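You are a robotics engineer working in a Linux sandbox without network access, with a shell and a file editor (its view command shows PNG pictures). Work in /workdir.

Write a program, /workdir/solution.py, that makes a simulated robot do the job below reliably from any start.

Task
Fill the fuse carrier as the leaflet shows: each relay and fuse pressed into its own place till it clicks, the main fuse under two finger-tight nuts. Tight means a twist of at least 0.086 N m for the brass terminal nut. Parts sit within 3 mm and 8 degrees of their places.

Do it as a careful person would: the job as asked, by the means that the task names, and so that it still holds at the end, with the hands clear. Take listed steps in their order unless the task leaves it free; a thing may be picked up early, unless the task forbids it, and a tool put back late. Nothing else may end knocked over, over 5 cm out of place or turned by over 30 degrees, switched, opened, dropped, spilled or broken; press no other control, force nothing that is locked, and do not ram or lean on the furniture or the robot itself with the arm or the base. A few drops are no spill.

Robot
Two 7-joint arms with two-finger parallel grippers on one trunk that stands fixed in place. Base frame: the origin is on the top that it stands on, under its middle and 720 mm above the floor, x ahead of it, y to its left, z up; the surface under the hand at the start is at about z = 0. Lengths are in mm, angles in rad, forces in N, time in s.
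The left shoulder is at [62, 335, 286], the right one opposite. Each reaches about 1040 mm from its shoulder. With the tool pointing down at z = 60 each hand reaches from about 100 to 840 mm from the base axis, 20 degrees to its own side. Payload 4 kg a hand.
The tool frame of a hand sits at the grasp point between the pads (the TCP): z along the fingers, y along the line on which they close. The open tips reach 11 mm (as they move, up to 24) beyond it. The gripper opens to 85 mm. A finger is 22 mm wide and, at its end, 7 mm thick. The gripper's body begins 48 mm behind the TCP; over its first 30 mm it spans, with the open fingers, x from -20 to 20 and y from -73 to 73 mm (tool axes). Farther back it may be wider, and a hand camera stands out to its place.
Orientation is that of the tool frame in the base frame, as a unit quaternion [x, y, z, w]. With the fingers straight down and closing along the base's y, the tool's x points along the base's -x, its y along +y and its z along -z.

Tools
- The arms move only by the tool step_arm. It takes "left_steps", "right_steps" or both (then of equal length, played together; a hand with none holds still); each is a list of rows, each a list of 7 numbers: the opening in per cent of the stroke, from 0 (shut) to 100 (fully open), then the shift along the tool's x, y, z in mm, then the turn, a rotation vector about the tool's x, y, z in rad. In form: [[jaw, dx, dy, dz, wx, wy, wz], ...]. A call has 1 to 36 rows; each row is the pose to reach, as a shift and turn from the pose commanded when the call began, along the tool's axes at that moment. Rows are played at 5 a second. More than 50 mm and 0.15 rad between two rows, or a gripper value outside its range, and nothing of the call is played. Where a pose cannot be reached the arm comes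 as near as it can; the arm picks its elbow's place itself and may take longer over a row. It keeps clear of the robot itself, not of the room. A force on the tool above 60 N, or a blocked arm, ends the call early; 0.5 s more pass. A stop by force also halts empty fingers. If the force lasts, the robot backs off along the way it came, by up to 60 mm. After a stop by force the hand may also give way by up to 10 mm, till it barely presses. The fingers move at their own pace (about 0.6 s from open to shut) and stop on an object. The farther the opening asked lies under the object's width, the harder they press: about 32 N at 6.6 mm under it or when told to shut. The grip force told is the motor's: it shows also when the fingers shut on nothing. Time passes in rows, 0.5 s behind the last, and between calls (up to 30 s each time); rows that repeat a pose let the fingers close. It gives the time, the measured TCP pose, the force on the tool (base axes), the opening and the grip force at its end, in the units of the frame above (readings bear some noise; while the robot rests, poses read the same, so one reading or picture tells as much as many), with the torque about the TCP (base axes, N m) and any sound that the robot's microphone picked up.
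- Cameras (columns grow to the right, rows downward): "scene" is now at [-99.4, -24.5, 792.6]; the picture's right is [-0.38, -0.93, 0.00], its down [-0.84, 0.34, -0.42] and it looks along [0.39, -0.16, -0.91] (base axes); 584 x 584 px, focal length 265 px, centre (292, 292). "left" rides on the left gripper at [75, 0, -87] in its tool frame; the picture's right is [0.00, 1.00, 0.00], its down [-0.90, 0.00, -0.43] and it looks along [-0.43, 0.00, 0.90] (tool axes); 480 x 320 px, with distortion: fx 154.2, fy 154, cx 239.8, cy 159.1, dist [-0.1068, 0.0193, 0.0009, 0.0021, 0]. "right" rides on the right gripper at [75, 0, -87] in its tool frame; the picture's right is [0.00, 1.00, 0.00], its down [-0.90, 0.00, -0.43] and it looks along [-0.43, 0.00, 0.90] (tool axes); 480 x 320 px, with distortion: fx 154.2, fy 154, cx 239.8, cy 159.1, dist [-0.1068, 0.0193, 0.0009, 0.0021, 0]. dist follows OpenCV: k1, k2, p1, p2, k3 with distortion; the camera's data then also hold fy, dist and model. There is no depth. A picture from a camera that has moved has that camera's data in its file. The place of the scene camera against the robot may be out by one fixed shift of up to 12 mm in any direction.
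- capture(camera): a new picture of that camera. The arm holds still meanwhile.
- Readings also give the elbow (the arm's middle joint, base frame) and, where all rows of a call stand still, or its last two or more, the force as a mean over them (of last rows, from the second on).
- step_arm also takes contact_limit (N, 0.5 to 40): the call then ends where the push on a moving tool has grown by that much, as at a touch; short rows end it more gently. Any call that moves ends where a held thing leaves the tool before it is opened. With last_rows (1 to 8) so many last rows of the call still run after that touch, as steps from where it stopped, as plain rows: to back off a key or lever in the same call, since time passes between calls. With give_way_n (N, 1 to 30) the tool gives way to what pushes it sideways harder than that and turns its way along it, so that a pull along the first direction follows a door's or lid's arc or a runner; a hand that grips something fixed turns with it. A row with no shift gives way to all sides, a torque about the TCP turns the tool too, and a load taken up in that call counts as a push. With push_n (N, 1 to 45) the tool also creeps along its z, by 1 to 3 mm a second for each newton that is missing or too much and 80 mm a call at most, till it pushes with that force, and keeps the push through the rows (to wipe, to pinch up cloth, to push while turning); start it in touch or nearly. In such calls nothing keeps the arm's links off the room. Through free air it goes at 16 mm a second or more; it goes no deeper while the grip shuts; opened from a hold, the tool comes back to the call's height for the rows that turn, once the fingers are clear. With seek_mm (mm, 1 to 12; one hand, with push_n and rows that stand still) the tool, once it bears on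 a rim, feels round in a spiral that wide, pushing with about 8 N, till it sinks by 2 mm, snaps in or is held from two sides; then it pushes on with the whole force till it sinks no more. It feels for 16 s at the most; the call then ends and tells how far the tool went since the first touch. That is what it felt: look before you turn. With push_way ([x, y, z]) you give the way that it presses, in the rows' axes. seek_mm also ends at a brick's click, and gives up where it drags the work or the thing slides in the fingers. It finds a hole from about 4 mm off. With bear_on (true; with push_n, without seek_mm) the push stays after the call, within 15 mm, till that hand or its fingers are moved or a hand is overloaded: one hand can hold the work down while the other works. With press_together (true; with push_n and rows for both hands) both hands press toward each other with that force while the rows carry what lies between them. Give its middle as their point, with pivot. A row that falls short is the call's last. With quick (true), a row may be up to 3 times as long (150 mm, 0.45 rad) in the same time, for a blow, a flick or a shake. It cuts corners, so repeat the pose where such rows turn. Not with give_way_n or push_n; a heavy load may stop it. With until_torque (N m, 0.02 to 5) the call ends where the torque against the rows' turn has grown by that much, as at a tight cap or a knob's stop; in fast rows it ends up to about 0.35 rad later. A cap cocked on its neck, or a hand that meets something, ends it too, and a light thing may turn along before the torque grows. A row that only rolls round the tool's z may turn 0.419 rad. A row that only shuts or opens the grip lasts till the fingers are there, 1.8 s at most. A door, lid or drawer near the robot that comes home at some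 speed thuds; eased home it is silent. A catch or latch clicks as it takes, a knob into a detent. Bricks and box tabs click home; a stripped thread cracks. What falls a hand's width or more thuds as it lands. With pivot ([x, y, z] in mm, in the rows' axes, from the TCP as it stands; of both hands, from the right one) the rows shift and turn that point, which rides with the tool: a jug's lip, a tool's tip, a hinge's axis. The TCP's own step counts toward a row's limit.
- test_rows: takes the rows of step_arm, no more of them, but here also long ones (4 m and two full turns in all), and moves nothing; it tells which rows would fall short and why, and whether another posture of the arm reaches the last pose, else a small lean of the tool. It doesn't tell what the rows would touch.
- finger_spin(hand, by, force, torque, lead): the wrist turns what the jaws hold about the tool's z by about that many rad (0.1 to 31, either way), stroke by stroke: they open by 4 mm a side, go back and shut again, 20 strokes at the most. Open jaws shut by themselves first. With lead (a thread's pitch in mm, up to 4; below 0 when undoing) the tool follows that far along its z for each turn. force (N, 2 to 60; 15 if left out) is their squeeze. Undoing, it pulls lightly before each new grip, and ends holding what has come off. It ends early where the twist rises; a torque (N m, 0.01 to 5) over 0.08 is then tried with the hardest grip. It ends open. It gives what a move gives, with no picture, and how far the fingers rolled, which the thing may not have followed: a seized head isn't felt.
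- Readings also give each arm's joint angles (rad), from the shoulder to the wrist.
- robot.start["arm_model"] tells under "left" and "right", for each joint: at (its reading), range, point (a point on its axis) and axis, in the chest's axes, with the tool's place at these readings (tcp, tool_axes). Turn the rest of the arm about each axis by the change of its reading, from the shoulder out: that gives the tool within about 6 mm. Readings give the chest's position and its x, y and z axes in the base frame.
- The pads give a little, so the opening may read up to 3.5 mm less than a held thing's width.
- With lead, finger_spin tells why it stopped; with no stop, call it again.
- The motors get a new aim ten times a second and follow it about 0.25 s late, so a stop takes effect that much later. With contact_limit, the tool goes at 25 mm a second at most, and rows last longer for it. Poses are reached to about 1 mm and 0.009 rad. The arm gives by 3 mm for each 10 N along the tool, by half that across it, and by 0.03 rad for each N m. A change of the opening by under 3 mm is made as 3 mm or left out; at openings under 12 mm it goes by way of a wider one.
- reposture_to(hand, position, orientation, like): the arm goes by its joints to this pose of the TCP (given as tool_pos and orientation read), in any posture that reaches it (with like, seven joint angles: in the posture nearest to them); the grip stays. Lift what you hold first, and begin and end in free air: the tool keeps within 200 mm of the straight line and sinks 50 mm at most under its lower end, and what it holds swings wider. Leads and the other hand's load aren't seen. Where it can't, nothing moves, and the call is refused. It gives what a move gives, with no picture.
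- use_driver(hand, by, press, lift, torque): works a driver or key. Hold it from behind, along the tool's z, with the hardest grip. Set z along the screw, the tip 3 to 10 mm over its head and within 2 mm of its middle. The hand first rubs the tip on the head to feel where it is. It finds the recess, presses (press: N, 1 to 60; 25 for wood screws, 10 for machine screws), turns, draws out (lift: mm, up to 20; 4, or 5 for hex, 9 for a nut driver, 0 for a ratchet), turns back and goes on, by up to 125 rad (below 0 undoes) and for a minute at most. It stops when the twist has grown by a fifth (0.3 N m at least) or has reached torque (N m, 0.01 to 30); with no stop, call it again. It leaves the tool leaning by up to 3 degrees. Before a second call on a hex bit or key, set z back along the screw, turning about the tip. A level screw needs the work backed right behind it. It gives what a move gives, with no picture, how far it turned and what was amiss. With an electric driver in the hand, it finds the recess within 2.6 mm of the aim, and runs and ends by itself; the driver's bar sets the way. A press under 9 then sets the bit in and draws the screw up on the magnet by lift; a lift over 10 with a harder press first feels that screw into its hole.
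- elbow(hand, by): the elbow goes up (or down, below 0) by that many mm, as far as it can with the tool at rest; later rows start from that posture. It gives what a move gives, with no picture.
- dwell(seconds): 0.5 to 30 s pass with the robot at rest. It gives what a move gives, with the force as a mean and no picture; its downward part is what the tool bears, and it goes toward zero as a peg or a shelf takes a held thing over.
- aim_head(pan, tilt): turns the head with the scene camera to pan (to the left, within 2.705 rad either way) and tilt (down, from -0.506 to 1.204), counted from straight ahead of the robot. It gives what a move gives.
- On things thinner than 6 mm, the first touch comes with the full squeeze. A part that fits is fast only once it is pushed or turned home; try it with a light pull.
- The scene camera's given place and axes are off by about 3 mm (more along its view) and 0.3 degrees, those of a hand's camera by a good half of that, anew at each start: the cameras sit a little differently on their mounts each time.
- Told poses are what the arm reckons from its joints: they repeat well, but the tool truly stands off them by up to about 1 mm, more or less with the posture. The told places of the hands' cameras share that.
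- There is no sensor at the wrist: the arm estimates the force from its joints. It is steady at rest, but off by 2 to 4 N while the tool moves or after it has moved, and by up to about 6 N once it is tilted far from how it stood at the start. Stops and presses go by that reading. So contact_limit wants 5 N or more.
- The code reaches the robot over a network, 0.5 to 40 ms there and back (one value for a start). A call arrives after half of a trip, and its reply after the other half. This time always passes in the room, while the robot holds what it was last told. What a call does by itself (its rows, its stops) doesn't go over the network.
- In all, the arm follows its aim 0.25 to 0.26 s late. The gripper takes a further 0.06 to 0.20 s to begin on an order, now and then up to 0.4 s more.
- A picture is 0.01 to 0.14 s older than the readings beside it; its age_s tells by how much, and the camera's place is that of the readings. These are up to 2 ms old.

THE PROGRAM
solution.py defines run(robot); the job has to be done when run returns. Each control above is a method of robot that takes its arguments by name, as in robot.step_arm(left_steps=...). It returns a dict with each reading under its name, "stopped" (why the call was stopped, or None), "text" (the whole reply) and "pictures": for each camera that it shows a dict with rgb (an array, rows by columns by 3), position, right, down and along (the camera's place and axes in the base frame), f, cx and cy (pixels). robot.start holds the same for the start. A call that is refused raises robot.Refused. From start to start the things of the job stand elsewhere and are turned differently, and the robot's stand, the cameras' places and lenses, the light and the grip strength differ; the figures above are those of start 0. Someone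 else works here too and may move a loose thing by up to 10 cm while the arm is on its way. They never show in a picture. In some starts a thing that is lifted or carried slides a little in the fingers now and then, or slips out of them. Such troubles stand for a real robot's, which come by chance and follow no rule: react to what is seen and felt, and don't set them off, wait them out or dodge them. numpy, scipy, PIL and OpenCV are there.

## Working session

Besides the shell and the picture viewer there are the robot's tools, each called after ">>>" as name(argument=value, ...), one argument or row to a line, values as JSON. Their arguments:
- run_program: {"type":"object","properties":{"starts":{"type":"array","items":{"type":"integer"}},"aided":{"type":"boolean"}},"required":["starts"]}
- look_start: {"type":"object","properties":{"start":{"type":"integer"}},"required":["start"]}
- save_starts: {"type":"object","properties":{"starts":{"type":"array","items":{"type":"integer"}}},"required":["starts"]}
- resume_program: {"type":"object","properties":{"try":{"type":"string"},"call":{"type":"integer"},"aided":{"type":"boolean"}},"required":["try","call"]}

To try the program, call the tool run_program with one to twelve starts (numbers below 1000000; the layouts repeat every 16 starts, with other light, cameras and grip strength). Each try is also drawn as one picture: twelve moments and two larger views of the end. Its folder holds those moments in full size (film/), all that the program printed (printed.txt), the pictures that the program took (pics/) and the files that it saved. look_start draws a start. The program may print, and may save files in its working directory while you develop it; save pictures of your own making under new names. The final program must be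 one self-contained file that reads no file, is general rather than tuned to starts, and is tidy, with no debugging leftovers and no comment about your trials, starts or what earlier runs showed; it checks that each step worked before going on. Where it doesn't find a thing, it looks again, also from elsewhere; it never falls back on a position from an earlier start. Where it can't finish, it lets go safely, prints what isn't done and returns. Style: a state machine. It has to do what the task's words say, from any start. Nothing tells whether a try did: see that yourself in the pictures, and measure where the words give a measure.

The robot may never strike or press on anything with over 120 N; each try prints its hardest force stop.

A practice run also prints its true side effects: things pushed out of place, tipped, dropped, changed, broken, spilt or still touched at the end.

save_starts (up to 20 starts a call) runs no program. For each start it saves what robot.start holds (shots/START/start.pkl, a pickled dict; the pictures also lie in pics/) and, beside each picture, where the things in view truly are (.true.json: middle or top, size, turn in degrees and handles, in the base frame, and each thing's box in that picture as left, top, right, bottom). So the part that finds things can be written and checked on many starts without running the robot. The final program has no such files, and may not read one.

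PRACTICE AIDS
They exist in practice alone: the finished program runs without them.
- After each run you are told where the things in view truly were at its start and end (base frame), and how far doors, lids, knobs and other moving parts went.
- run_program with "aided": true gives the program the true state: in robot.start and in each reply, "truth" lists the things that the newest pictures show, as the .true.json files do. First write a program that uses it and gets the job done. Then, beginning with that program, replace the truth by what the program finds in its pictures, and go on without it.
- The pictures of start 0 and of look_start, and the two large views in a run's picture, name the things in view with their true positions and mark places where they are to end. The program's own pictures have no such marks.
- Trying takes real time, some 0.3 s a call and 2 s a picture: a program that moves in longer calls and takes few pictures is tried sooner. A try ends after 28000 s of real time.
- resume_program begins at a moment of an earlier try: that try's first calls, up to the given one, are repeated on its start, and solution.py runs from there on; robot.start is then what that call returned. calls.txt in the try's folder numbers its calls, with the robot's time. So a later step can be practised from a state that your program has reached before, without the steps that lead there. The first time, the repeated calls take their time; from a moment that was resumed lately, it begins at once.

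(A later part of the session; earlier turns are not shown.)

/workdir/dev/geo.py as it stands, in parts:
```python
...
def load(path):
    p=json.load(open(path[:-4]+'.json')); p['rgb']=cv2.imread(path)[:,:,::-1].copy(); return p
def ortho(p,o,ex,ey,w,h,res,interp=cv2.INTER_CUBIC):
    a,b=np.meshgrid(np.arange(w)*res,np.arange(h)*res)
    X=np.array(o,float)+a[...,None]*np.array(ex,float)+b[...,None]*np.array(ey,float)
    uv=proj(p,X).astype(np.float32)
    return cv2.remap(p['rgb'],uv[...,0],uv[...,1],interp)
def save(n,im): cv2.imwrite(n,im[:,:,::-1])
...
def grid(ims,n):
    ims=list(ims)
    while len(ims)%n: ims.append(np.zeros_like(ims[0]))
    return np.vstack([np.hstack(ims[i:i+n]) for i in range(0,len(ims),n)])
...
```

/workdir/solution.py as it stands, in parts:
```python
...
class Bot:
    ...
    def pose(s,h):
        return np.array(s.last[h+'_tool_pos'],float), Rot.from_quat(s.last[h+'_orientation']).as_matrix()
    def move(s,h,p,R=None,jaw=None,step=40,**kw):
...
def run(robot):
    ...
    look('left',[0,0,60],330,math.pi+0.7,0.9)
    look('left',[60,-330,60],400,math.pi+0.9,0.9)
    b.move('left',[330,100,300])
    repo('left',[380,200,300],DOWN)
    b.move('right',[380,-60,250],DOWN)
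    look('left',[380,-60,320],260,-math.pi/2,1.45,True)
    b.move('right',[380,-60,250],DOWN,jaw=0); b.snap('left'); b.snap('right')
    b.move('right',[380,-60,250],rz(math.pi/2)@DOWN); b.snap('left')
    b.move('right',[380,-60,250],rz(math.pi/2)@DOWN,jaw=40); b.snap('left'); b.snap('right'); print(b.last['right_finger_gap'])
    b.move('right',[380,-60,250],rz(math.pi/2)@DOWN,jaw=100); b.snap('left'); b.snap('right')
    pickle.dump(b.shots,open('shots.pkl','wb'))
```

View /workdir/tmp/a.png

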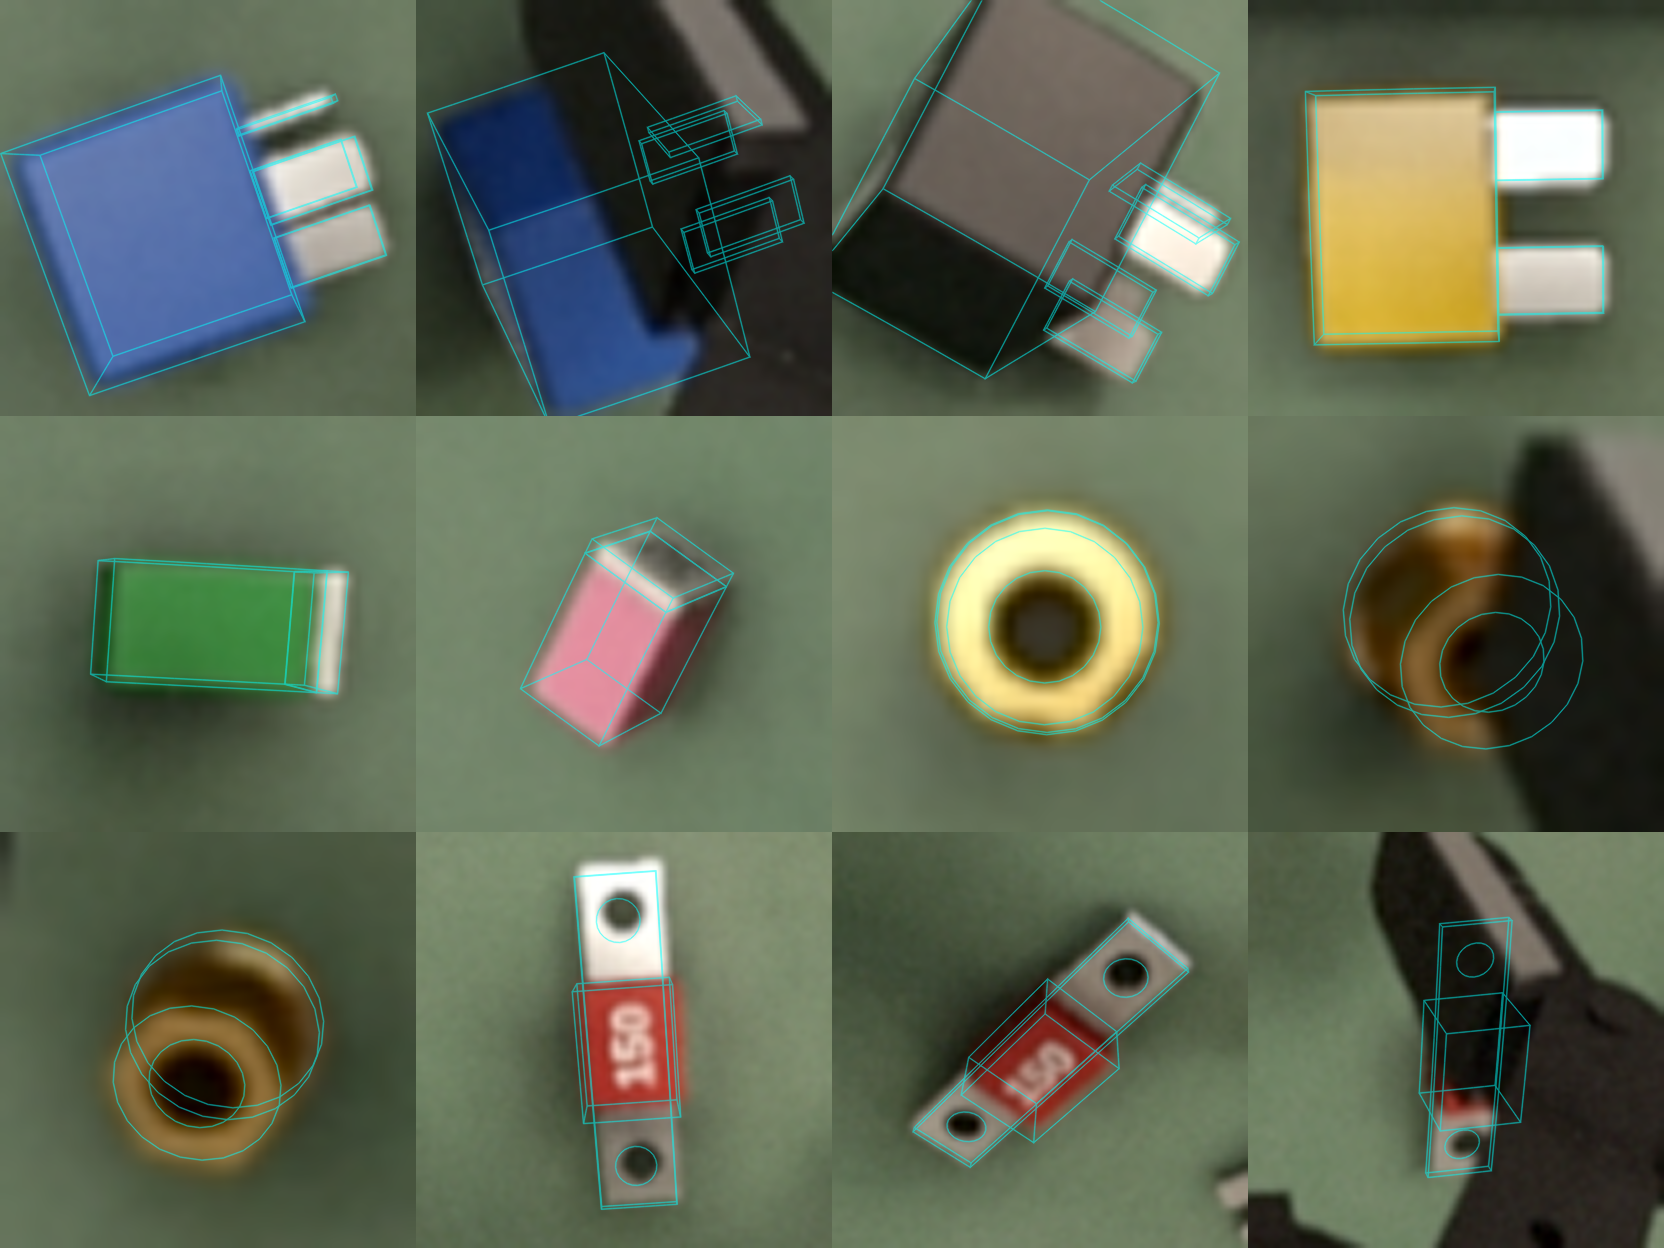

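```bash
mkdir -p /workdir/src; cd /workdir/src; cat > 10_base.py <<'EOF'
"""Fills the fuse carrier as its leaflet shows.

Lengths are in mm, angles in rad, forces in N; poses are 4 x 4 matrices in the base frame.
"""
import math

import cv2
import numpy as np
from scipy import ndimage
from scipy.optimize import least_squares
from scipy.spatial.transform import Rotation

HANDS = ("left", "right")
X, Y, Z = np.eye(3)


# ---------------------------------------------------------------- poses

def unit(v):
    v = np.asarray(v, float)
    return v / np.linalg.norm(v)


def turn(vector):
    return cv2.Rodrigues(np.array(vector, float))[0]


def turn_of(rotation):
    return Rotation.from_matrix(rotation).as_rotvec()


def pose(position=(0, 0, 0), rotation=np.eye(3)):
    matrix = np.eye(4)
    matrix[:3, :3], matrix[:3, 3] = rotation, position
    return matrix


def inverse(matrix):
    return pose(-matrix[:3, :3].T @ matrix[:3, 3], matrix[:3, :3].T)


def moved(matrix, shift):
    return pose(matrix[:3, 3] + shift, matrix[:3, :3])


def apply(matrix, points):
    return np.asarray(points, float) @ matrix[:3, :3].T + matrix[:3, 3]


def apart(a, b):
    """Distance and angle between two poses."""
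    cosine = (np.trace(a[:3, :3].T @ b[:3, :3]) - 1) / 2
    return np.linalg.norm(a[:3, 3] - b[:3, 3]), math.acos(min(1.0, max(-1.0, cosine)))


def between(a, b, share):
    step = turn(share * turn_of(a[:3, :3].T @ b[:3, :3]))
    return pose(a[:3, 3] + share * (b[:3, 3] - a[:3, 3]), a[:3, :3] @ step)


def wrap(angle):
    return (angle + math.pi) % (2 * math.pi) - math.pi


def spins(angles, axis):
    """Stack of rotations about the y (1) or z (2) axis."""
    c, s = np.cos(angles), np.sin(angles)
    out = np.zeros(np.shape(angles) + (3, 3))
    i, j = (axis + 1) % 3, (axis + 2) % 3
    out[..., axis, axis] = 1
    out[..., i, i] = out[..., j, j] = c
    out[..., j, i], out[..., i, j] = s, -s
    return out


EOF
cat > 20_chain.py <<'EOF'
# ---------------------------------------------------------------- arm kinematics

class Chain:
    """Closed-form kinematics of one arm; the first joint is the free parameter."""

    FIRST_JOINT = np.arange(-2.8, 2.81, 0.14)
    FLIP = np.diag([-1.0, -1.0, 1.0])

    def __init__(self, model, chest):
        points = np.array(model["point"] + [model["tcp"]], float)
        axes = np.array(model["axis"], float)
        for i, angle in enumerate(model["at"]):
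            back = turn(-unit(axes[i]) * angle)
            points[i + 1:] = (points[i + 1:] - points[i]) @ back.T + points[i]
            axes[i + 1:] = axes[i + 1:] @ back.T
        self.sign = np.sign(axes.sum(axis=1))
        self.range = np.array(model["range"], float)
        self.shoulder = np.array([*points[0, :2], points[1, 2]]) + chest
        self.upper, self.fore, self.hand = np.diff(points[[1, 3, 5, 7], 2])
        self.offsets = points[2, 1] - points[0, 1], points[5, 1] - points[2, 1]

    def forward(self, joints):
        """Elbows, wrists, tool positions and tool rotations for a stack of postures."""
        a = np.atleast_2d(joints) * self.sign
        r = spins(a[:, 0], 2) @ spins(a[:, 1], 1)
        elbow = self.shoulder + r[:, :, 1] * self.offsets[0]
        r = r @ spins(a[:, 2], 2)
        elbow = elbow + r @ [0, self.offsets[1], self.upper]
        r = r @ spins(a[:, 3], 1)
        wrist = elbow + r[:, :, 2] * self.fore
        r = r @ spins(a[:, 4], 2) @ spins(a[:, 5], 1) @ spins(a[:, 6], 2) @ self.FLIP
        return elbow, wrist, wrist + r[:, :, 2] * self.hand, r

    def postures(self, tool, first=FIRST_JOINT):
        """All postures within the joints' ranges that reach a tool pose."""
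        a1 = np.tile(first * self.sign[0], 2)
        side = np.repeat([1.0, -1.0], len(first))
        u = (tool[:3, 3] - self.hand * tool[:3, 2] - self.shoulder) @ spins(a1, 2) - self.offsets[0] * Y
        c4 = ((u ** 2).sum(axis=1) - self.offsets[1] ** 2 - self.upper ** 2 - self.fore ** 2)
        c4 /= 2 * self.upper * self.fore
        a4 = np.arccos(np.clip(c4, -1, 1))
        vx, vy, vz = self.fore * np.sin(a4), self.offsets[1], self.upper + self.fore * np.cos(a4)
        rest = vx ** 2 + vy ** 2 - u[:, 1] ** 2
        ok = (rest > 0) & (a4 > self.range[3, 0]) & (a4 < self.range[3, 1])
        if not ok.any():
            return np.zeros((0, 7))
        a1, a4, u, vx, vz, wx = a1[ok], a4[ok], u[ok], vx[ok], vz[ok], side[ok] * np.sqrt(rest[ok])
        a3 = np.arctan2(u[:, 1], wx) - np.arctan2(vy, vx)
        a2 = np.arctan2(u[:, 0], u[:, 2]) - np.arctan2(wx, vz)
        r = spins(a1, 2) @ spins(a2, 1) @ spins(a3, 2) @ spins(a4, 1)
        w = r.transpose(0, 2, 1) @ tool[:3, :3] @ self.FLIP
        a = np.c_[a1, a2, a3, a4, np.arctan2(w[:, 1, 2], w[:, 0, 2]),
                  np.arccos(np.clip(w[:, 2, 2], -1, 1)), np.arctan2(w[:, 2, 1], -w[:, 2, 0])]
        mirrored = a * [1, 1, 1, 1, 1, -1, 1] + [0, 0, 0, 0, math.pi, 0, math.pi]
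        joints = wrap(np.vstack([a, mirrored]) * self.sign)
        return joints[self.slack(joints).min(axis=1) > 0]

    def slack(self, joints):
        """How far each joint is from its nearer end."""
        return np.minimum(joints - self.range[:, 0], self.range[:, 1] - joints)


EOF
cd ../dev; cat > t1.py <<'EOF'
exec(open('../src/10_base.py').read()+open('../src/20_chain.py').read())
import geo,pickle,time
np.set_printoptions(precision=2,suppress=True,linewidth=170)
p0=geo.load('../shots/0/pics/000_scene.png')
def og(p): 
    g=geo.ortho(p,[50,-600,42],[0,1,0],[1,0,0],600,200,2.0).astype(np.float32); return g.mean(2)
T=og(p0); 
# template from start 13 located by hand against start 0 truth
t=T[int((272.8-76-50)/2):int((272.8+76-50)/2), int((-174.3-145+600)/2):int((-174.3+145+600)/2)]
C=[]
for st in range(16):
    s=pickle.load(open(f'../shots/{st}/start.pkl','rb'))
    m=cv2.matchTemplate(og(s['pictures']['scene']),t,cv2.TM_CCOEFF_NORMED); i,j=np.unravel_index(m.argmax(),m.shape)
    c=np.array([50+2*i+76+0.8,-600+2*j+145+0.7,0]); C.append(c)
    ch={h:Chain(s['arm_model'][h],np.array(s['chest position'])) for h in HANDS}
    D=np.diag([-1.,1,-1]); out=''
    for name,(x,y,z) in dict(stN=(-25.4,-108,76),stF=(25.4,-108,76),r1=(40,76,72),r4=(40,-59,72),c1=(45,119,65),c3=(-45,119,65),b1=(-35,81,72),b4=(-35,12,72),b7=(-35,-57,72)).items():
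        out+=' '+name+':'
        for h in HANDS:
            q=ch[h].postures(pose(c+[x,y,z],D))
            out+=(h[0]+'%.2f'%(ch[h].slack(q)[:,3].max())) if len(q) else '-    '
    print(st,c[:2],round(m.max(),2),out)
pickle.dump(C,open('carriers.pkl','wb'))
q=np.array(s['left_joint angles']); print(ch['left'].forward(q)[2],s['left_tool_pos'],ch['left'].forward(q)[0],s['left_elbow'])
t0=time.time(); Q=ch['right'].postures(pose([400,-100,100],D)); print(time.time()-t0,len(Q),np.abs(ch['right'].forward(Q)[2]-[400,-100,100]).max(),np.abs(ch['right'].forward(Q)[3]-D).max())
EOF
python3 t1.py
```

```text
0 [ 272.8 -174.3] 1.0  stN:l0.99-     stF:l0.88r0.09 r1:l0.91r0.39 r4:l1.11r0.16 c1:l0.78r0.49 c3:l0.63r0.31 b1:l0.77r0.24 b4:l1.01r0.09 b7:l1.25-    
1 [222.8  77.7] 0.85  stN:l0.53r0.35 stF:l0.59r0.42 r1:l0.16r1.02 r4:l0.48r0.58 c1:l0.09r1.19 c3:-    r1.07 b1:-    r0.94 b4:l0.17r0.70 b7:l0.36r0.49
2 [272.8 -74.3] 0.86  stN:l1.10r0.07 stF:l1.19r0.20 r1:l0.62r0.63 r4:l1.03r0.32 c1:l0.52r0.75 c3:l0.34r0.60 b1:l0.47r0.51 b4:l0.67r0.32 b7:l0.90r0.15
3 [266.8 129.7] 0.84  stN:l0.44r0.56 stF:l0.53r0.64 r1:l0.18r1.25 r4:l0.44r0.81 c1:l0.14r1.05 c3:-    r1.21 b1:-    r1.19 b4:l0.12r0.93 b7:l0.28r0.70
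4 [ 278.8 -268.3] 0.83  stN:-    -     stF:-    r0.10 r1:l1.25r0.23 r4:l0.49r0.13 c1:l1.10r0.31 c3:l0.95r0.10 b1:l1.12r0.05 b4:l1.13-     b7:l0.72-    
5 [ 278.8 -266.3] 0.87  stN:-    -     stF:-    r0.10 r1:l1.25r0.24 r4:l0.51r0.13 c1:l1.10r0.31 c3:l0.95r0.10 b1:l1.11r0.05 b4:l1.14-     b7:l0.73-    
6 [264.8 -72.3] 0.84  stN:l1.09r0.06 stF:l1.16r0.18 r1:l0.60r0.62 r4:l1.01r0.30 c1:l0.49r0.74 c3:l0.33r0.60 b1:l0.45r0.50 b4:l0.66r0.31 b7:l0.88r0.14
7 [ 226.8 -222.3] 0.81  stN:l0.76-     stF:l0.66-     r1:l1.00r0.18 r4:l0.96-     c1:l0.85r0.28 c3:l0.73r0.12 b1:l0.88r0.04 b4:l1.15-     b7:l1.08-    
8 [280.8  31.7] 0.84  stN:l0.75r0.32 stF:l0.83r0.42 r1:l0.38r0.96 r4:l0.71r0.57 c1:l0.31r1.11 c3:l0.10r0.96 b1:l0.21r0.85 b4:l0.38r0.63 b7:l0.57r0.43
9 [274.8 -16.3] 0.88  stN:l0.90r0.20 stF:l0.98r0.31 r1:l0.48r0.79 r4:l0.84r0.44 c1:l0.39r0.94 c3:l0.20r0.79 b1:l0.32r0.68 b4:l0.50r0.48 b7:l0.71r0.30
10 [278.8 125.7] 0.81  stN:l0.47r0.57 stF:l0.56r0.66 r1:l0.22r1.24 r4:l0.47r0.82 c1:l0.18r1.04 c3:-    r1.21 b1:l0.02r1.20 b4:l0.15r0.93 b7:l0.31r0.70
11 [178.8 -20.3] 0.78  stN:l0.81r0.03 stF:l0.85r0.10 r1:l0.31r0.63 r4:l0.70r0.24 c1:l0.20r0.77 c3:l0.07r0.68 b1:l0.20r0.57 b4:l0.40r0.35 b7:l0.62r0.15
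12 [ 230.8 -220.3] 0.8  stN:l0.77-     stF:l0.67-     r1:l1.00r0.20 r4:l0.97r0.00 c1:l0.85r0.29 c3:l0.73r0.13 b1:l0.88r0.06 b4:l1.14-     b7:l1.09-    
13 [276.8  31.7] 0.82  stN:l0.74r0.31 stF:l0.82r0.42 r1:l0.38r0.95 r4:l0.71r0.56 c1:l0.30r1.10 c3:l0.09r0.95 b1:l0.20r0.84 b4:l0.37r0.62 b7:l0.57r0.42
14 [276.8 -78.3] 0.86  stN:l1.13r0.08 stF:l1.21r0.20 r1:l0.64r0.62 r4:l1.05r0.32 c1:l0.53r0.75 c3:l0.36r0.59 b1:l0.49r0.50 b4:l0.69r0.32 b7:l0.92r0.15
15 [272.8 -64.3] 0.88  stN:l1.07r0.09 stF:l1.15r0.22 r1:l0.59r0.65 r4:l0.99r0.34 c1:l0.49r0.78 c3:l0.32r0.63 b1:l0.44r0.54 b4:l0.64r0.34 b7:l0.87r0.18
[[425.94 173.14 312.52]] [426.0, 172.8, 312.8] [[166.2  334.74 693.  ]] [169.1, 339.8, 692.0]
0.00040435791015625 41 2.8421709430404007e-13 8.152017349112439e-16
```

```bash
cd /workdir; cat > dev/exp.py <<'EOF'
import pickle,time
np.set_printoptions(precision=1,suppress=True,linewidth=200)
DOWN=np.diag([-1.,1.,-1.])
def tip_of(gap): return math.sqrt(57.5**2-(gap/2-5.7)**2)-33
class XArm:
    def __init__(s,W,h):
        s.W=W; s.h=h; st=W.r.start
        m=st['arm_model'] if 'arm_model' in st else pickle.load(open('/workdir/shots/0/start.pkl','rb'))['arm_model']
        s.ch=Chain(m[h],np.array(st['chest position'])); s.aim=s.at(); s.jaw=100 if s.gap()>80 else 0
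    def at(s): l=s.W.last; return pose(l[s.h+'_tool_pos'],Rotation.from_quat(l[s.h+'_orientation']).as_matrix())
    def q(s): return np.array(s.W.last[s.h+'_joint angles'])
    def gap(s): return s.W.last[s.h+'_finger_gap']
    def rep(s,tag=''):
        l=s.W.last; a=s.at(); std=('clock','left_','right_','chest','head','right joints','left joints')
        extra=[x for x in l['text'].split('\n') if not x.startswith(std)]
        print(tag,s.h[0],a[:3,3],'e',a[:3,3]-s.aim[:3,3],'%.0fmr'%(1000*apart(a,s.aim)[1]),'F',np.array(l[s.h+'_wrist_force']),'gap',s.gap(),l[s.h+'_grasp_force'],*extra)
    def go(s,T=None,gap=None,pace=40,hold=2,tag=None,**kw):
        if gap is not None: s.jaw=min(100,gap/0.85)
        T=s.aim if T is None else T
        d,a=apart(s.aim,T); n=max(1,math.ceil(max(d/pace,a/0.13))); inv=inverse(s.aim); rows=[]
        for k in range(1,n+1):
            D=inv@between(s.aim,T,k/n); rows.append([float(x) for x in (s.jaw,*D[:3,3],*turn_of(D[:3,:3]))])
        rows+=[rows[-1]]*hold
        s.W.last=s.W.r.step_arm(**{s.h+'_steps':rows},**kw); s.aim=T
        if tag is not None or s.W.last['stopped']: s.rep(tag or '')
        if s.W.last['stopped'] or 'push_n' in kw: s.aim=s.at()
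        return s.W.last
    def best(s,T,*more):
        Q=s.ch.postures(T); 
        c=np.abs(Q-s.q()).sum(1)*0.15+np.maximum(0,0.6-s.ch.slack(Q)).sum(1)*5+np.maximum(0,650-s.ch.forward(Q)[0][:,2])/100
        return Q[c.argmin()]
    def repo(s,T,low=None,tag=None):
        q=s.best(low if low is not None else T)
        Q=s.ch.postures(T); q=Q[np.abs(Q-q).sum(1).argmin()]
        s.W.last=s.W.r.reposture_to(hand=s.h,position=T[:3,3].tolist(),orientation=Rotation.from_matrix(T[:3,:3]).as_quat().tolist(),like=q.tolist()); s.aim=T
        if tag is not None: s.rep(tag); print('   q err',np.round(s.q()-q,2).tolist())
    def snap(s):
        r=s.W.r.capture(camera=s.h); s.W.shots.append((r,s.W.last)); pickle.dump(s.W.shots,open('shots.pkl','wb')); return r
class XW:
    def __init__(s,r): s.r=r; s.last=r.start; s.shots=[]; s.L=XArm(s,'left'); s.R=XArm(s,'right')
    def truth(s,name,r=None):
        t=(r or s.last).get('truth'); t=t['things'] if isinstance(t,dict) else t
        return [(x['centre'],x['yaw'],x['tilt']) for x in t if x['name'].startswith(name)]
def tool(tip,yaw,lean=0,gap=20):
    """yaw 0: closing along y, camera toward -x. lean>0: camera side up."""
    R=turn(Z*yaw)@turn(Y*lean)@DOWN
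    return pose(np.array(tip,float)-R[:,2]*tip_of(gap),R)
EOF
cat src/10_base.py src/20_chain.py dev/exp.py > solution.py; cat >> solution.py <<'EOF'
def run(robot):
    W=XW(robot); L,R=W.L,W.R; C=np.array([272.8,-174.3,0]); rad=math.radians
    T=tool([441,-341,3],rad(4),0.2)
    R.repo(moved(T,Z*100),T,'repo'); R.go(gap=40,tag='hold'); R.go(hold=5,tag='hold5')
    for d in ([.3,0,0],[0,.3,0],[0,0,.3],[-.6,-.6,-.6],[2,2,0],[-2,-2,0]): R.go(moved(R.aim,d),tag=str(d))
    R.go(moved(T,Z*12),tag='near'); R.go(moved(T,-Z*10),contact_limit=6,pace=3,tag='touch'); R.go(tag='after')
    R.go(moved(T,Z*1),tag='back'); R.go(gap=0,tag='grip'); R.go(moved(T,Z*110),tag='lift'); print(W.truth('main',R.snap()))
    P=tool(C+[0,-108,42+3],0,0.2)
    R.go(moved(P,Z*60),tag='over');R.go(moved(P,Z*24),tag='over'); print(W.truth('main',R.snap()))
    R.go(moved(P,-Z*3),contact_limit=6,pace=3,tag='set'); R.go(tag='after'); print(W.truth('main',R.snap()))
    R.go(gap=35); R.go(moved(P,Z*100)); print(W.truth('main',R.snap()))
    R.go(pose([330,-560,250],DOWN))
    T=tool([426,-29,3],rad(173-180),0)
    L.repo(moved(T,Z*100),T,'repo'); L.go(T,gap=35,tag='nut'); L.go(gap=0,tag='grip'); L.go(moved(T,Z*130)); print(W.truth('brass',L.snap()))
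    P=tool(C+[-25.4,-108,63.5+3],0,0)
    L.go(moved(P,Z*60)); L.go(moved(P,Z*4),tag='over');print(W.truth('brass',L.snap()))
    L.go(moved(P,-Z*8),contact_limit=6,pace=2,tag='set'); L.go(tag='after'); print(W.truth('brass',L.snap()))
    for k in range(5):
        t=time.time()
        W.last=robot.finger_spin(hand='left',by=25,lead=1.25,torque=0.12); L.rep('spin'); print(time.time()-t,W.truth('brass',L.snap()))
EOF
```

```text
(no output)
```

>>> run_program(
  starts=[0],
  aided=true,
)

```text
start 0: the program ran to its end; ended at 247 s after 47 calls; force stops 0; side effects: none; picture: runs/007_start0/film.png
truly, at the start (base frame, mm): main fuse middle [441.0, -341.0, 7.0], turned 94.0 degrees; brass terminal nut middle [426.0, -29.0, 6.0], turned 173.0 degrees; brass terminal nut middle [441.0, 125.0, 6.0], turned -128.0 degrees; black relay middle [366.0, 37.0, 14.0], turned 63.0 degrees; grey relay middle [218.0, 204.0, 14.0], turned -123.0 degrees; black relay middle [166.0, 69.0, 14.0], turned -154.0 degrees; blue relay middle [362.0, 165.0, 14.0], turned 109.0 degrees; pink cartridge fuse middle [269.0, 61.0, 6.0], turned -125.0 degrees; green cartridge fuse middle [280.0, 138.0, 6.0], turned 177.0 degrees; yellow cartridge fuse middle [96.0, -30.0, 6.0], turned -159.0 degrees; yellow blade fuse middle [372.0, -82.0, 5.0], turned -89.0 degrees; red blade fuse middle [108.0, -83.0, 5.0], turned 40.0 degrees; orange blade fuse middle [353.0, -427.0, 5.0], turned 11.0 degrees; yellow blade fuse middle [131.0, -618.0, 5.0], turned -96.0 degrees; blue blade fuse middle [160.0, -177.0, 5.0], turned -143.0 degrees; green blade fuse middle [426.0, -269.0, 5.0], turned -16.0 degrees
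truly, at the end (base frame, mm): main fuse middle [273.0, -280.0, 51.0], turned 90.0 degrees; brass terminal nut middle [247.0, -281.0, 55.0], turned 100.0 degrees; brass terminal nut middle [441.0, 125.0, 6.0], turned -128.0 degrees; black relay middle [366.0, 37.0, 14.0], turned 63.0 degrees; grey relay middle [218.0, 204.0, 14.0], turned -123.0 degrees; black relay middle [166.0, 69.0, 14.0], turned -154.0 degrees; blue relay middle [362.0, 165.0, 14.0], turned 109.0 degrees; pink cartridge fuse middle [269.0, 61.0, 6.0], turned -125.0 degrees; green cartridge fuse middle [280.0, 138.0, 6.0], turned 177.0 degrees; yellow cartridge fuse middle [96.0, -30.0, 6.0], turned -159.0 degrees; yellow blade fuse middle [372.0, -82.0, 5.0], turned -89.0 degrees; red blade fuse middle [108.0, -83.0, 5.0], turned 40.0 degrees; orange blade fuse middle [353.0, -427.0, 5.0], turned 11.0 degrees; yellow blade fuse middle [131.0, -618.0, 5.0], turned -96.0 degrees; blue blade fuse middle [160.0, -177.0, 5.0], turned -143.0 degrees; green blade fuse middle [426.0, -269.0, 5.0], turned -16.0 degrees
mr F [ 2.3  0.5 -0.5] gap 18.8 31.4 stopped in row 4 (right hand): the force on the tool changed by as much as was asked; the commanded pose now lies on the row's line, as far along as the tool got
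after r [ 278.  -282.3   86. ] e [ 0.  -0.1  0.1] 3mr F [ 2.4  0.8 -0.3] gap 18.8 32.3
[([272.0, -282.0, 65.0], 90.0, 0)]
[([273.0, -281.0, 51.0], 90.0, 0)]
repo l [426.  -28.7 127.1] e [ 0.   0.3 -0.2] 6mr F [-0.9  1.1  1.7] gap 85.2 0.0
   q err [-0.02, 0.01, -0.03, -0.01, 0.02, 0.01, -0.02]
nut l [425.9 -29.2  27.5] e [-0.1 -0.2  0.2] 3mr F [1.3 0.  0.1] gap 34.8 0.1
grip l [425.9 -29.2  27.5] e [-0.1 -0.2  0.2] 3mr F [ 1.1 -0.1  0.1] gap 14.8 32.0
[([426.0, -29.0, 135.0], 173.0, 0), ([441.0, 125.0, 6.0], -128.0, 0)]
over l [ 247.5 -282.4   94.8] e [ 0.1 -0.1 -0. ] 3mr F [1.3 1.5 0.7] gap 14.8 31.5
[([248.0, -282.0, 73.0], -180.0, 0), ([441.0, 125.0, 6.0], -128.0, 0)]
set l [ 247.5 -282.3   89.1] e [0.1 0.  6.3] 3mr F [-0.2  1.2  1.5] gap 14.8 32.0 stopped in row 6 (left hand): the force on the tool changed by as much as was asked; the commanded pose now lies on the row's line, as far along as the tool got
after l [ 247.6 -282.4   89.3] e [ 0.1 -0.1  0.2] 0mr F [-0.2  1.4  1.5] gap 14.8 31.9
[([247.0, -282.0, 67.0], -180.0, 0), ([441.0, 125.0, 6.0], -128.0, 0)]
spin l [ 247.7 -280.9   86.7] e [ 0.2  1.4 -2.4] 1063mr F [ 0.2 -0.6 -0.5] gap 23.6 0.2 fingers rolled: 16.755 strokes: 6
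68.25954627990723 [([247.0, -281.0, 60.0], -65.0, 0), ([441.0, 125.0, 6.0], -128.0, 0)]
spin l [ 247.9 -281.    83.3] e [ 0.4  1.3 -5.8] 1236mr F [-0.5 -0.5  1.4] gap 22.8 0.0 fingers rolled: 15.882 strokes: 6
58.69871520996094 [([247.0, -281.0, 57.0], 102.0, 0), ([441.0, 125.0, 6.0], -128.0, 0)]
spin l [ 247.4 -280.9   81.9] e [-0.1  1.4 -7.2] 41mr F [-1.5  0.8  0. ] gap 22.8 0.1 fingers rolled: 5.62 strokes: 4 stopped: the twist at the wrist rose to the torque asked for
42.60704302787781 [([247.0, -281.0, 55.0], 102.0, 0), ([441.0, 125.0, 6.0], -128.0, 0)]
spin l [ 247.8 -280.9   81.9] e [ 0.3  1.4 -7.2] 35mr F [ 0.2 -0.3  0.6] gap 21.6 0.0 fingers rolled: 0.0 strokes: 2 stopped: the twist at the wrist rose to the torque asked for
11.438183069229126 [([247.0, -281.0, 55.0], 101.0, 0), ([441.0, 125.0, 6.0], -128.0, 0)]
spin l [ 248.2 -280.9   82.1] e [ 0.7  1.4 -7. ] 38mr F [-0.8  0.8  0.4] gap 21.6 0.0 fingers rolled: 0.0 strokes: 2 stopped: the twist at the wrist rose to the torque asked for
11.106267213821411 [([247.0, -281.0, 55.0], 100.0, 0), ([441.0, 125.0, 6.0], -128.0, 0)]
```

```bash
cd /workdir; head -c 1900 runs/007_start0/printed.txt; tail -12 runs/007_start0/calls.txt | tr '\n' ';'; cd dev; cat > sh.py <<'EOF'
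import sys
from geo import *
run=sys.argv[1]; idx=[int(i) for i in sys.argv[2].split(',')]; n=int(sys.argv[3]) if len(sys.argv)>3 else 4
import glob
S=pickle.load(open(glob.glob(f'../runs/{run}*/shots.pkl')[0],'rb'))
P=[list(s[0]['pictures'].values())[0] for s in S]
save('../tmp/a.png',grid([cv2.resize((255*(P[i]['rgb'][130:240,180:300]/255.)**0.75).astype(np.uint8),None,fx=3.5,fy=3.5,interpolation=cv2.INTER_CUBIC) for i in idx],n))
EOF
python3 sh.py 007 0,1,2,3,4,5,6,10
```

```text
repo r [ 446.  -340.8  126.5] e [ 0.2 -0.1 -0.4] 4mr F [-0.5 -0.5 -0.1] gap 85.2 0.0
   q err [-0.01, -0.04, -0.05, -0.0, 0.03, 0.04, -0.04]
hold r [ 446.  -340.9  126.5] e [ 0.2 -0.2 -0.4] 4mr F [-0.4 -0.5 -0.1] gap 40.8 0.0
hold5 r [ 446.  -340.9  126.5] e [ 0.2 -0.2 -0.4] 4mr F [-0.5 -0.6 -0.1] gap 40.8 0.1
[0.3, 0, 0] r [ 446.  -340.9  126.5] e [-0.1 -0.2 -0.4] 4mr F [-0.5 -0.5  0. ] gap 40.8 0.0
[0, 0.3, 0] r [ 446.  -340.9  126.5] e [-0.1 -0.5 -0.4] 4mr F [-0.5 -0.5  0. ] gap 40.8 0.1
[0, 0, 0.3] r [ 446.  -340.6  126.9] e [-0.1 -0.2 -0.3] 4mr F [-0.4 -0.5 -0.9] gap 40.8 0.0
[-0.6, -0.6, -0.6] r [ 445.4 -341.6  126.8] e [-0.1 -0.6  0.2] 4mr F [-0.5 -0.1 -1. ] gap 40.8 0.1
[2, 2, 0] r [ 447.3 -339.6  126.7] e [-0.2 -0.6  0.1] 4mr F [-0.5 -0.9 -0.8] gap 40.8 0.1
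[-2, -2, 0] r [ 445.6 -341.2  126.8] e [ 0.1 -0.2  0.2] 4mr F [ 0.6 -0.1 -1.1] gap 40.8 0.1
near r [ 445.7 -340.5   38.7] e [-0.1  0.2 -0.2] 4mr F [-0.4 -0.8  0.8] gap 40.8 0.1
touch r [ 445.  -340.6   24. ] e [-0.8  0.1  7.1] 4mr F [-0.2 -0.3  2.1] gap 40.8 0.1 stopped in row 8 (right hand): the force on the tool changed by as much as was asked; the commanded pose now lies on the row's line, as far along as the tool got
after r [ 445.  -340.7   24. ] e [ 0.  -0.1  0. ] 0mr F [-0.3 -0.2  1.7] gap 40.8 0.1
back r [ 446.3 -341.2   28.2] e [ 0.5 -0.5  0.3] 5mr F [-0.3 -0.8 -0.4] gap 40.8 0.0
grip r [ 446.3 -341.2   28.1] e [ 0.5 -0.5  0.2] 5mr F [-0.4 -0.7 -0.3] gap 19.2 31.8
lift r [ 446.4 -340.3  137. ] e [0.6 0.4 0.1] 5mr F [ 1.  -0.6 -0.7] gap 19.2 31.9
[([441.0, -341.0, 116.0], 94.0, 0)]
over r [ 278.2 -283.2  127.9] e [ 0.6 -0.9 -1. ] 7mr F [ 0.8 -1.5 -0.1] gap 18.8 31.8
over r [ 277.4 -282.9   92.3] e [-0.2 -0.6 -0.6] 7mr F [ 0.7 -1.1 -0.9] gap 18.8 31.2
[([272.0, -283.0, 71.0], 90.0, 0)]
set r [ 278.  -282.2   85.9] e [ 0.4  0.1 20. ] 7mr F [ 2.3  0.5 -0.5] gap 18.8 31.4 stopped in row 4 (right hand):36 45.9 s step_arm;37 46.0 s capture;38 116.7 s finger_spin;39 116.7 s capture;40 187.0 s finger_spin;41 187.0 s capture;42 225.3 s finger_spin;43 225.3 s capture;44 236.0 s finger_spin;45 236.0 s capture;46 247.0 s finger_spin;47 247.0 s capture;
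```

View /workdir/tmp/a.png

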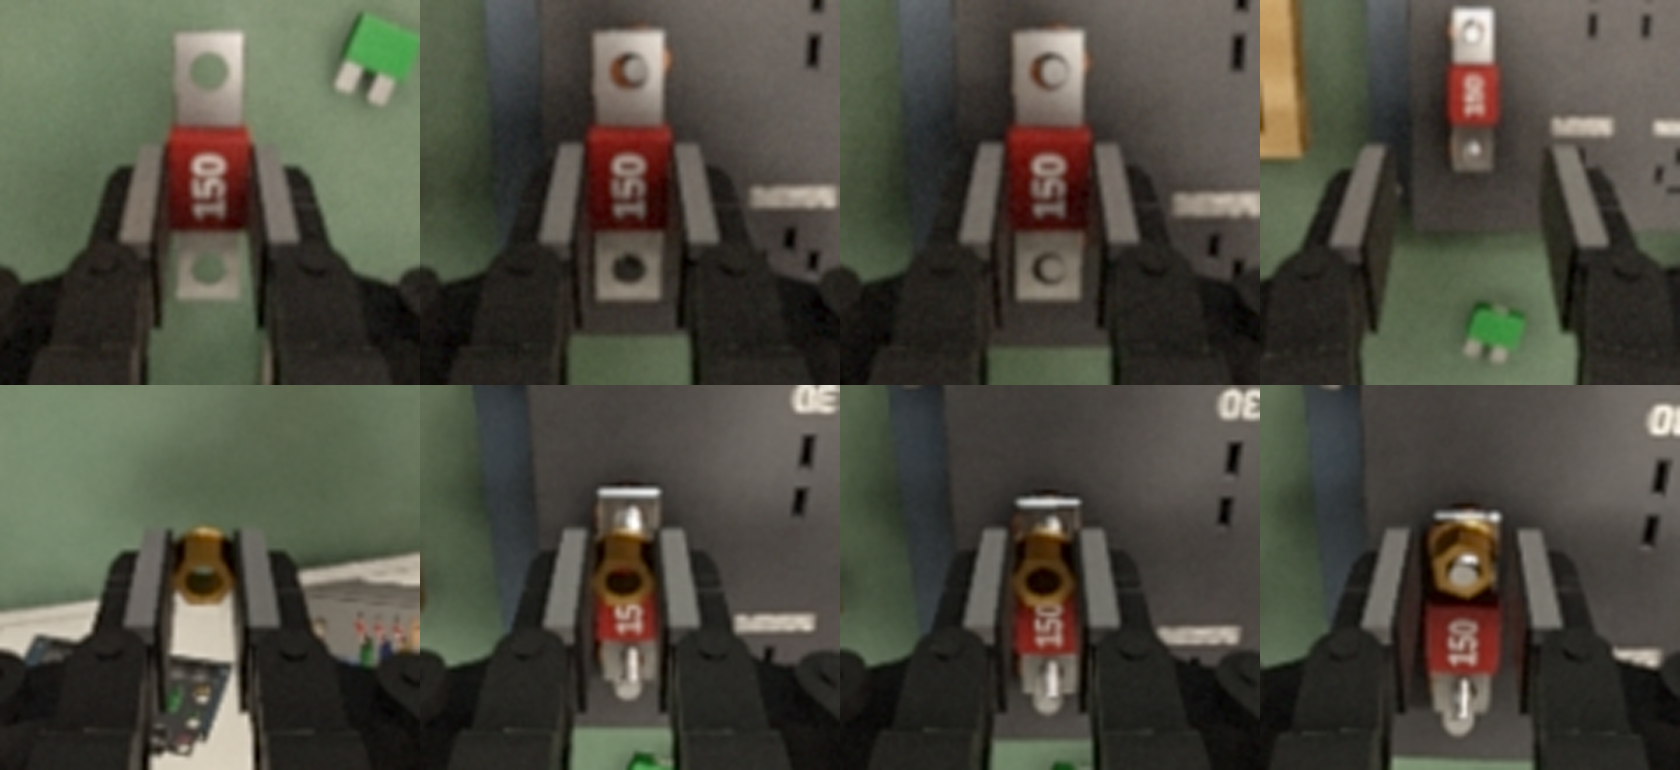

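```bash
cd /workdir; cat >> dev/exp.py <<'EOF'
def grasp(a,c,tip,width):
    a=np.array(a,float); c=np.array(c,float)
    return pose(np.array(tip,float)-a*tip_of(width),np.array([np.cross(c,a),c,a]).T)
def lie(c,d,up):
    z=-np.array([np.cos(np.radians(d)),np.sin(np.radians(d)),0])
    if up=='-y': y=-Z; x=np.cross(y,z)
    if up=='x': x=Z; y=np.cross(z,x)
    return pose(c,np.array([x,y,z]).T)
def back(T,d): return moved(T,-T[:3,2]*d)
EOF
cat src/10_base.py src/20_chain.py dev/exp.py > solution.py; cat >> solution.py <<'EOF'
def run(robot):
    W=XW(robot); L,R=W.L,W.R; C=np.array([272.8,-173.5,0]); rad=math.radians
    def job(name,A,B,P,GA,wa,GB,wb,H,goal,deep):
        t0=time.time(); print('==',name)
        T=P@GA
        A.go(moved(A.aim,Z*max(0,250-A.aim[2,3])));B.go(moved(B.aim,Z*max(0,250-B.aim[2,3])))
        B.repo(pose([380,330 if B is L else -400,300],DOWN)); 
        A.repo(moved(T,Z*150),T); A.go(T,gap=wa+16); A.go(gap=0,tag='grip'); A.go(moved(T,Z*170)); 
        A.repo(H@GA,tag='H'); print(W.truth(name,A.snap()))
        T=H@GB; B.repo(back(T,90),T); B.go(back(T,30),gap=wb+12); B.snap(); B.go(T,contact_limit=10,tag='B in'); B.snap(); A.snap()
        B.go(gap=0,tag='B grip'); A.rep(); A.go(gap=wa+16); B.rep('free'); A.go(back(A.aim,60),tag='A out');print(W.truth(name,A.snap())); B.snap()
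        A.go(moved(back(A.aim,60),Z*60)); A.repo(pose([380,330 if A is L else -400,300],DOWN))
        T=goal@GB; B.repo(moved(T,Z*130),T); B.go(moved(T,Z*(deep+4)),tag='over'); print(W.truth(name,B.snap()))
        B.go(moved(T,-Z*3),contact_limit=6,pace=2,tag='touch'); print(W.truth(name,B.snap()))
        W.last=robot.step_arm(**{B.h+'_steps':[[0,0,0,0,0,0,0]]*10},push_n=30,seek_mm=4); B.rep('seek'); B.aim=B.at(); print(W.truth(name,B.snap()))
        B.go(gap=wb+8); B.go(moved(B.aim,Z*60)); print(W.truth(name,B.snap()),time.time()-t0)
    job('blue relay',L,R,lie([362,165,14],109,'-y'),grasp(Y,-X,[0,8,0],28),28,grasp(-Z,-Y,[0,0,-2.5],28),28,pose([380,-20,220],turn(Z*math.pi)),pose(C+[40,-59,42+6.5]),12)
    job('green cart',L,R,lie([280,138,6],-93,'x'),grasp(-X,Y,[-4.5,0,-13],14),14,grasp(-Z,X,[0,0,1.5],12),12,pose([380,-20,220],turn(Z*math.pi/2)),pose(C+[0,119,42+1.5]),12)
    job('orange',R,L,lie([353,-427,4.5],191,'-y'),grasp(Y,X,[0,3,4],29),29,grasp(-Z,Y,[0,0,-0.5],9),9,pose([380,20,220]),pose(C+[-35,12,42+4.5]),12.7)
EOF
```

```text
(no output)
```

>>> run_program(
  starts=[0],
  aided=true,
)

```text
start 0: the program crashed; ended at 23 s after 8 calls; force stops 0; side effects: fc relay3 is still touched; picture: runs/008_start0/film.png
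truly, at the start (base frame, mm): main fuse middle [441.0, -341.0, 7.0], turned 94.0 degrees; brass terminal nut middle [426.0, -29.0, 6.0], turned 173.0 degrees; brass terminal nut middle [441.0, 125.0, 6.0], turned -128.0 degrees; black relay middle [366.0, 37.0, 14.0], turned 63.0 degrees; grey relay middle [218.0, 204.0, 14.0], turned -123.0 degrees; black relay middle [166.0, 69.0, 14.0], turned -154.0 degrees; blue relay middle [362.0, 165.0, 14.0], turned 109.0 degrees; pink cartridge fuse middle [269.0, 61.0, 6.0], turned -125.0 degrees; green cartridge fuse middle [280.0, 138.0, 6.0], turned 177.0 degrees; yellow cartridge fuse middle [96.0, -30.0, 6.0], turned -159.0 degrees; yellow blade fuse middle [372.0, -82.0, 5.0], turned -89.0 degrees; red blade fuse middle [108.0, -83.0, 5.0], turned 40.0 degrees; orange blade fuse middle [353.0, -427.0, 5.0], turned 11.0 degrees; yellow blade fuse middle [131.0, -618.0, 5.0], turned -96.0 degrees; blue blade fuse middle [160.0, -177.0, 5.0], turned -143.0 degrees; green blade fuse middle [426.0, -269.0, 5.0], turned -16.0 degrees
truly, at the end (base frame, mm): main fuse middle [441.0, -341.0, 7.0], turned 94.0 degrees; brass terminal nut middle [426.0, -29.0, 6.0], turned 173.0 degrees; brass terminal nut middle [441.0, 125.0, 6.0], turned -128.0 degrees; black relay middle [366.0, 37.0, 14.0], turned 63.0 degrees; grey relay middle [218.0, 204.0, 14.0], turned -123.0 degrees; black relay middle [166.0, 69.0, 14.0], turned -154.0 degrees; blue relay middle [362.0, 165.0, 184.0], turned 178.0 degrees; pink cartridge fuse middle [269.0, 61.0, 6.0], turned -125.0 degrees; green cartridge fuse middle [280.0, 138.0, 6.0], turned 177.0 degrees; yellow cartridge fuse middle [96.0, -30.0, 6.0], turned -159.0 degrees;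 yellow blade fuse middle [372.0, -82.0, 5.0], turned -89.0 degrees; red blade fuse middle [108.0, -83.0, 5.0], turned 40.0 degrees; orange blade fuse middle [353.0, -427.0, 5.0], turned 11.0 degrees; yellow blade fuse middle [131.0, -618.0, 5.0], turned -96.0 degrees; blue blade fuse middle [160.0, -177.0, 5.0], turned -143.0 degrees; green blade fuse middle [426.0, -269.0, 5.0], turned -16.0 degrees
== blue relay
grip l [361.8 164.9  29.9] e [-0.2 -0.1  0. ] 1mr F [-0.2 -0.4  0.4] gap 28.0 31.7
Traceback (most recent call last):
  File "solution.py", line 210, in run
    job('blue relay',L,R,lie([362,165,14],109,'-y'),grasp(Y,-X,[0,8,0],28),28,grasp(-Z,-Y,[0,0,-2.5],28),28,pose([380,-20,220],turn(Z*math.pi)),pose(C+[40,-59,42+6.5]),12)
    ~~~^^^^^^^^^^^^^^^^^^^^^^^^^^^^^^^^^^^^^^^^^^^^^^^^^^^^^^^^^^^^^^^^^^^^^^^^^^^^^^^^^^^^^^^^^^^^^^^^^^^^^^^^^^^^^^^^^^^^^^^^^^^^^^^^^^^^^^^^^^^^^^^^^^^^^^^^^^^^^^^^^^^^
  File "solution.py", line 202, in job
    A.repo(H@GA,tag='H'); print(W.truth(name,A.snap()))
    ~~~~~~^^^^^^^^^^^^^^
  File "solution.py", line 172, in repo
    s.W.last=s.W.r.reposture_to(hand=s.h,position=T[:3,3].tolist(),orientation=Rotation.from_matrix(T[:3,:3]).as_quat().tolist(),like=q.tolist()); s.aim=T
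             ~~~~~~~~~~~~~~~~~~^^^^^^^^^^^^^^^^^^^^^^^^^^^^^^^^^^^^^^^^^^^^^^^^^^^^^^^^^^^^^^^^^^^^^^^^^^^^^^^^^^^^^^^^^^^^^^^^^^^^^^^^^^^^^^^^^^
Refused: it found no way there; nothing moved
```

```bash
cd /workdir; python3 - <<'EOF'
s=open('dev/exp.py').read()
a=s.index("        s.W.last=s.W.r.reposture_to"); b=s.index("        if tag is not None: s.rep(tag); print('   q err'")
s=s[:a]+'''        path=np.linspace(s.q(),q,41); _,_,p,r=s.ch.forward(path); i=0
        print('  repo',s.h,'dq %.1f'%np.abs(q-s.q()).max(),'minz %.0f maxx %.0f'%(p[:,2].min(),p[:,0].max()),end=' ')
        while i<40:
            for j in range(40,i,-1):
                seg=p[i:j+1]; line=np.linspace(p[i],p[j],j-i+1)
                if np.linalg.norm(seg-line,axis=1).max()<150 and seg[:,2].min()>min(p[i,2],p[j,2])-30: break
            G=T if j==40 else pose(p[j],r[j]); t=time.time()
            s.W.last=s.W.r.reposture_to(hand=s.h,position=G[:3,3].tolist(),orientation=Rotation.from_matrix(G[:3,:3]).as_quat().tolist(),like=path[j].tolist()); i=j
            print(j,'%.1fs'%(time.time()-t),end=' ')
        s.aim=T; print()
'''+s[b:]
open('dev/exp.py','w').write(s)
t=open('solution.py').read(); open('dev/job1.py','w').write(t[t.index('def run(robot)'):])
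EOF
cat src/10_base.py src/20_chain.py dev/exp.py dev/job1.py > solution.py
```

```text
(no output)
```

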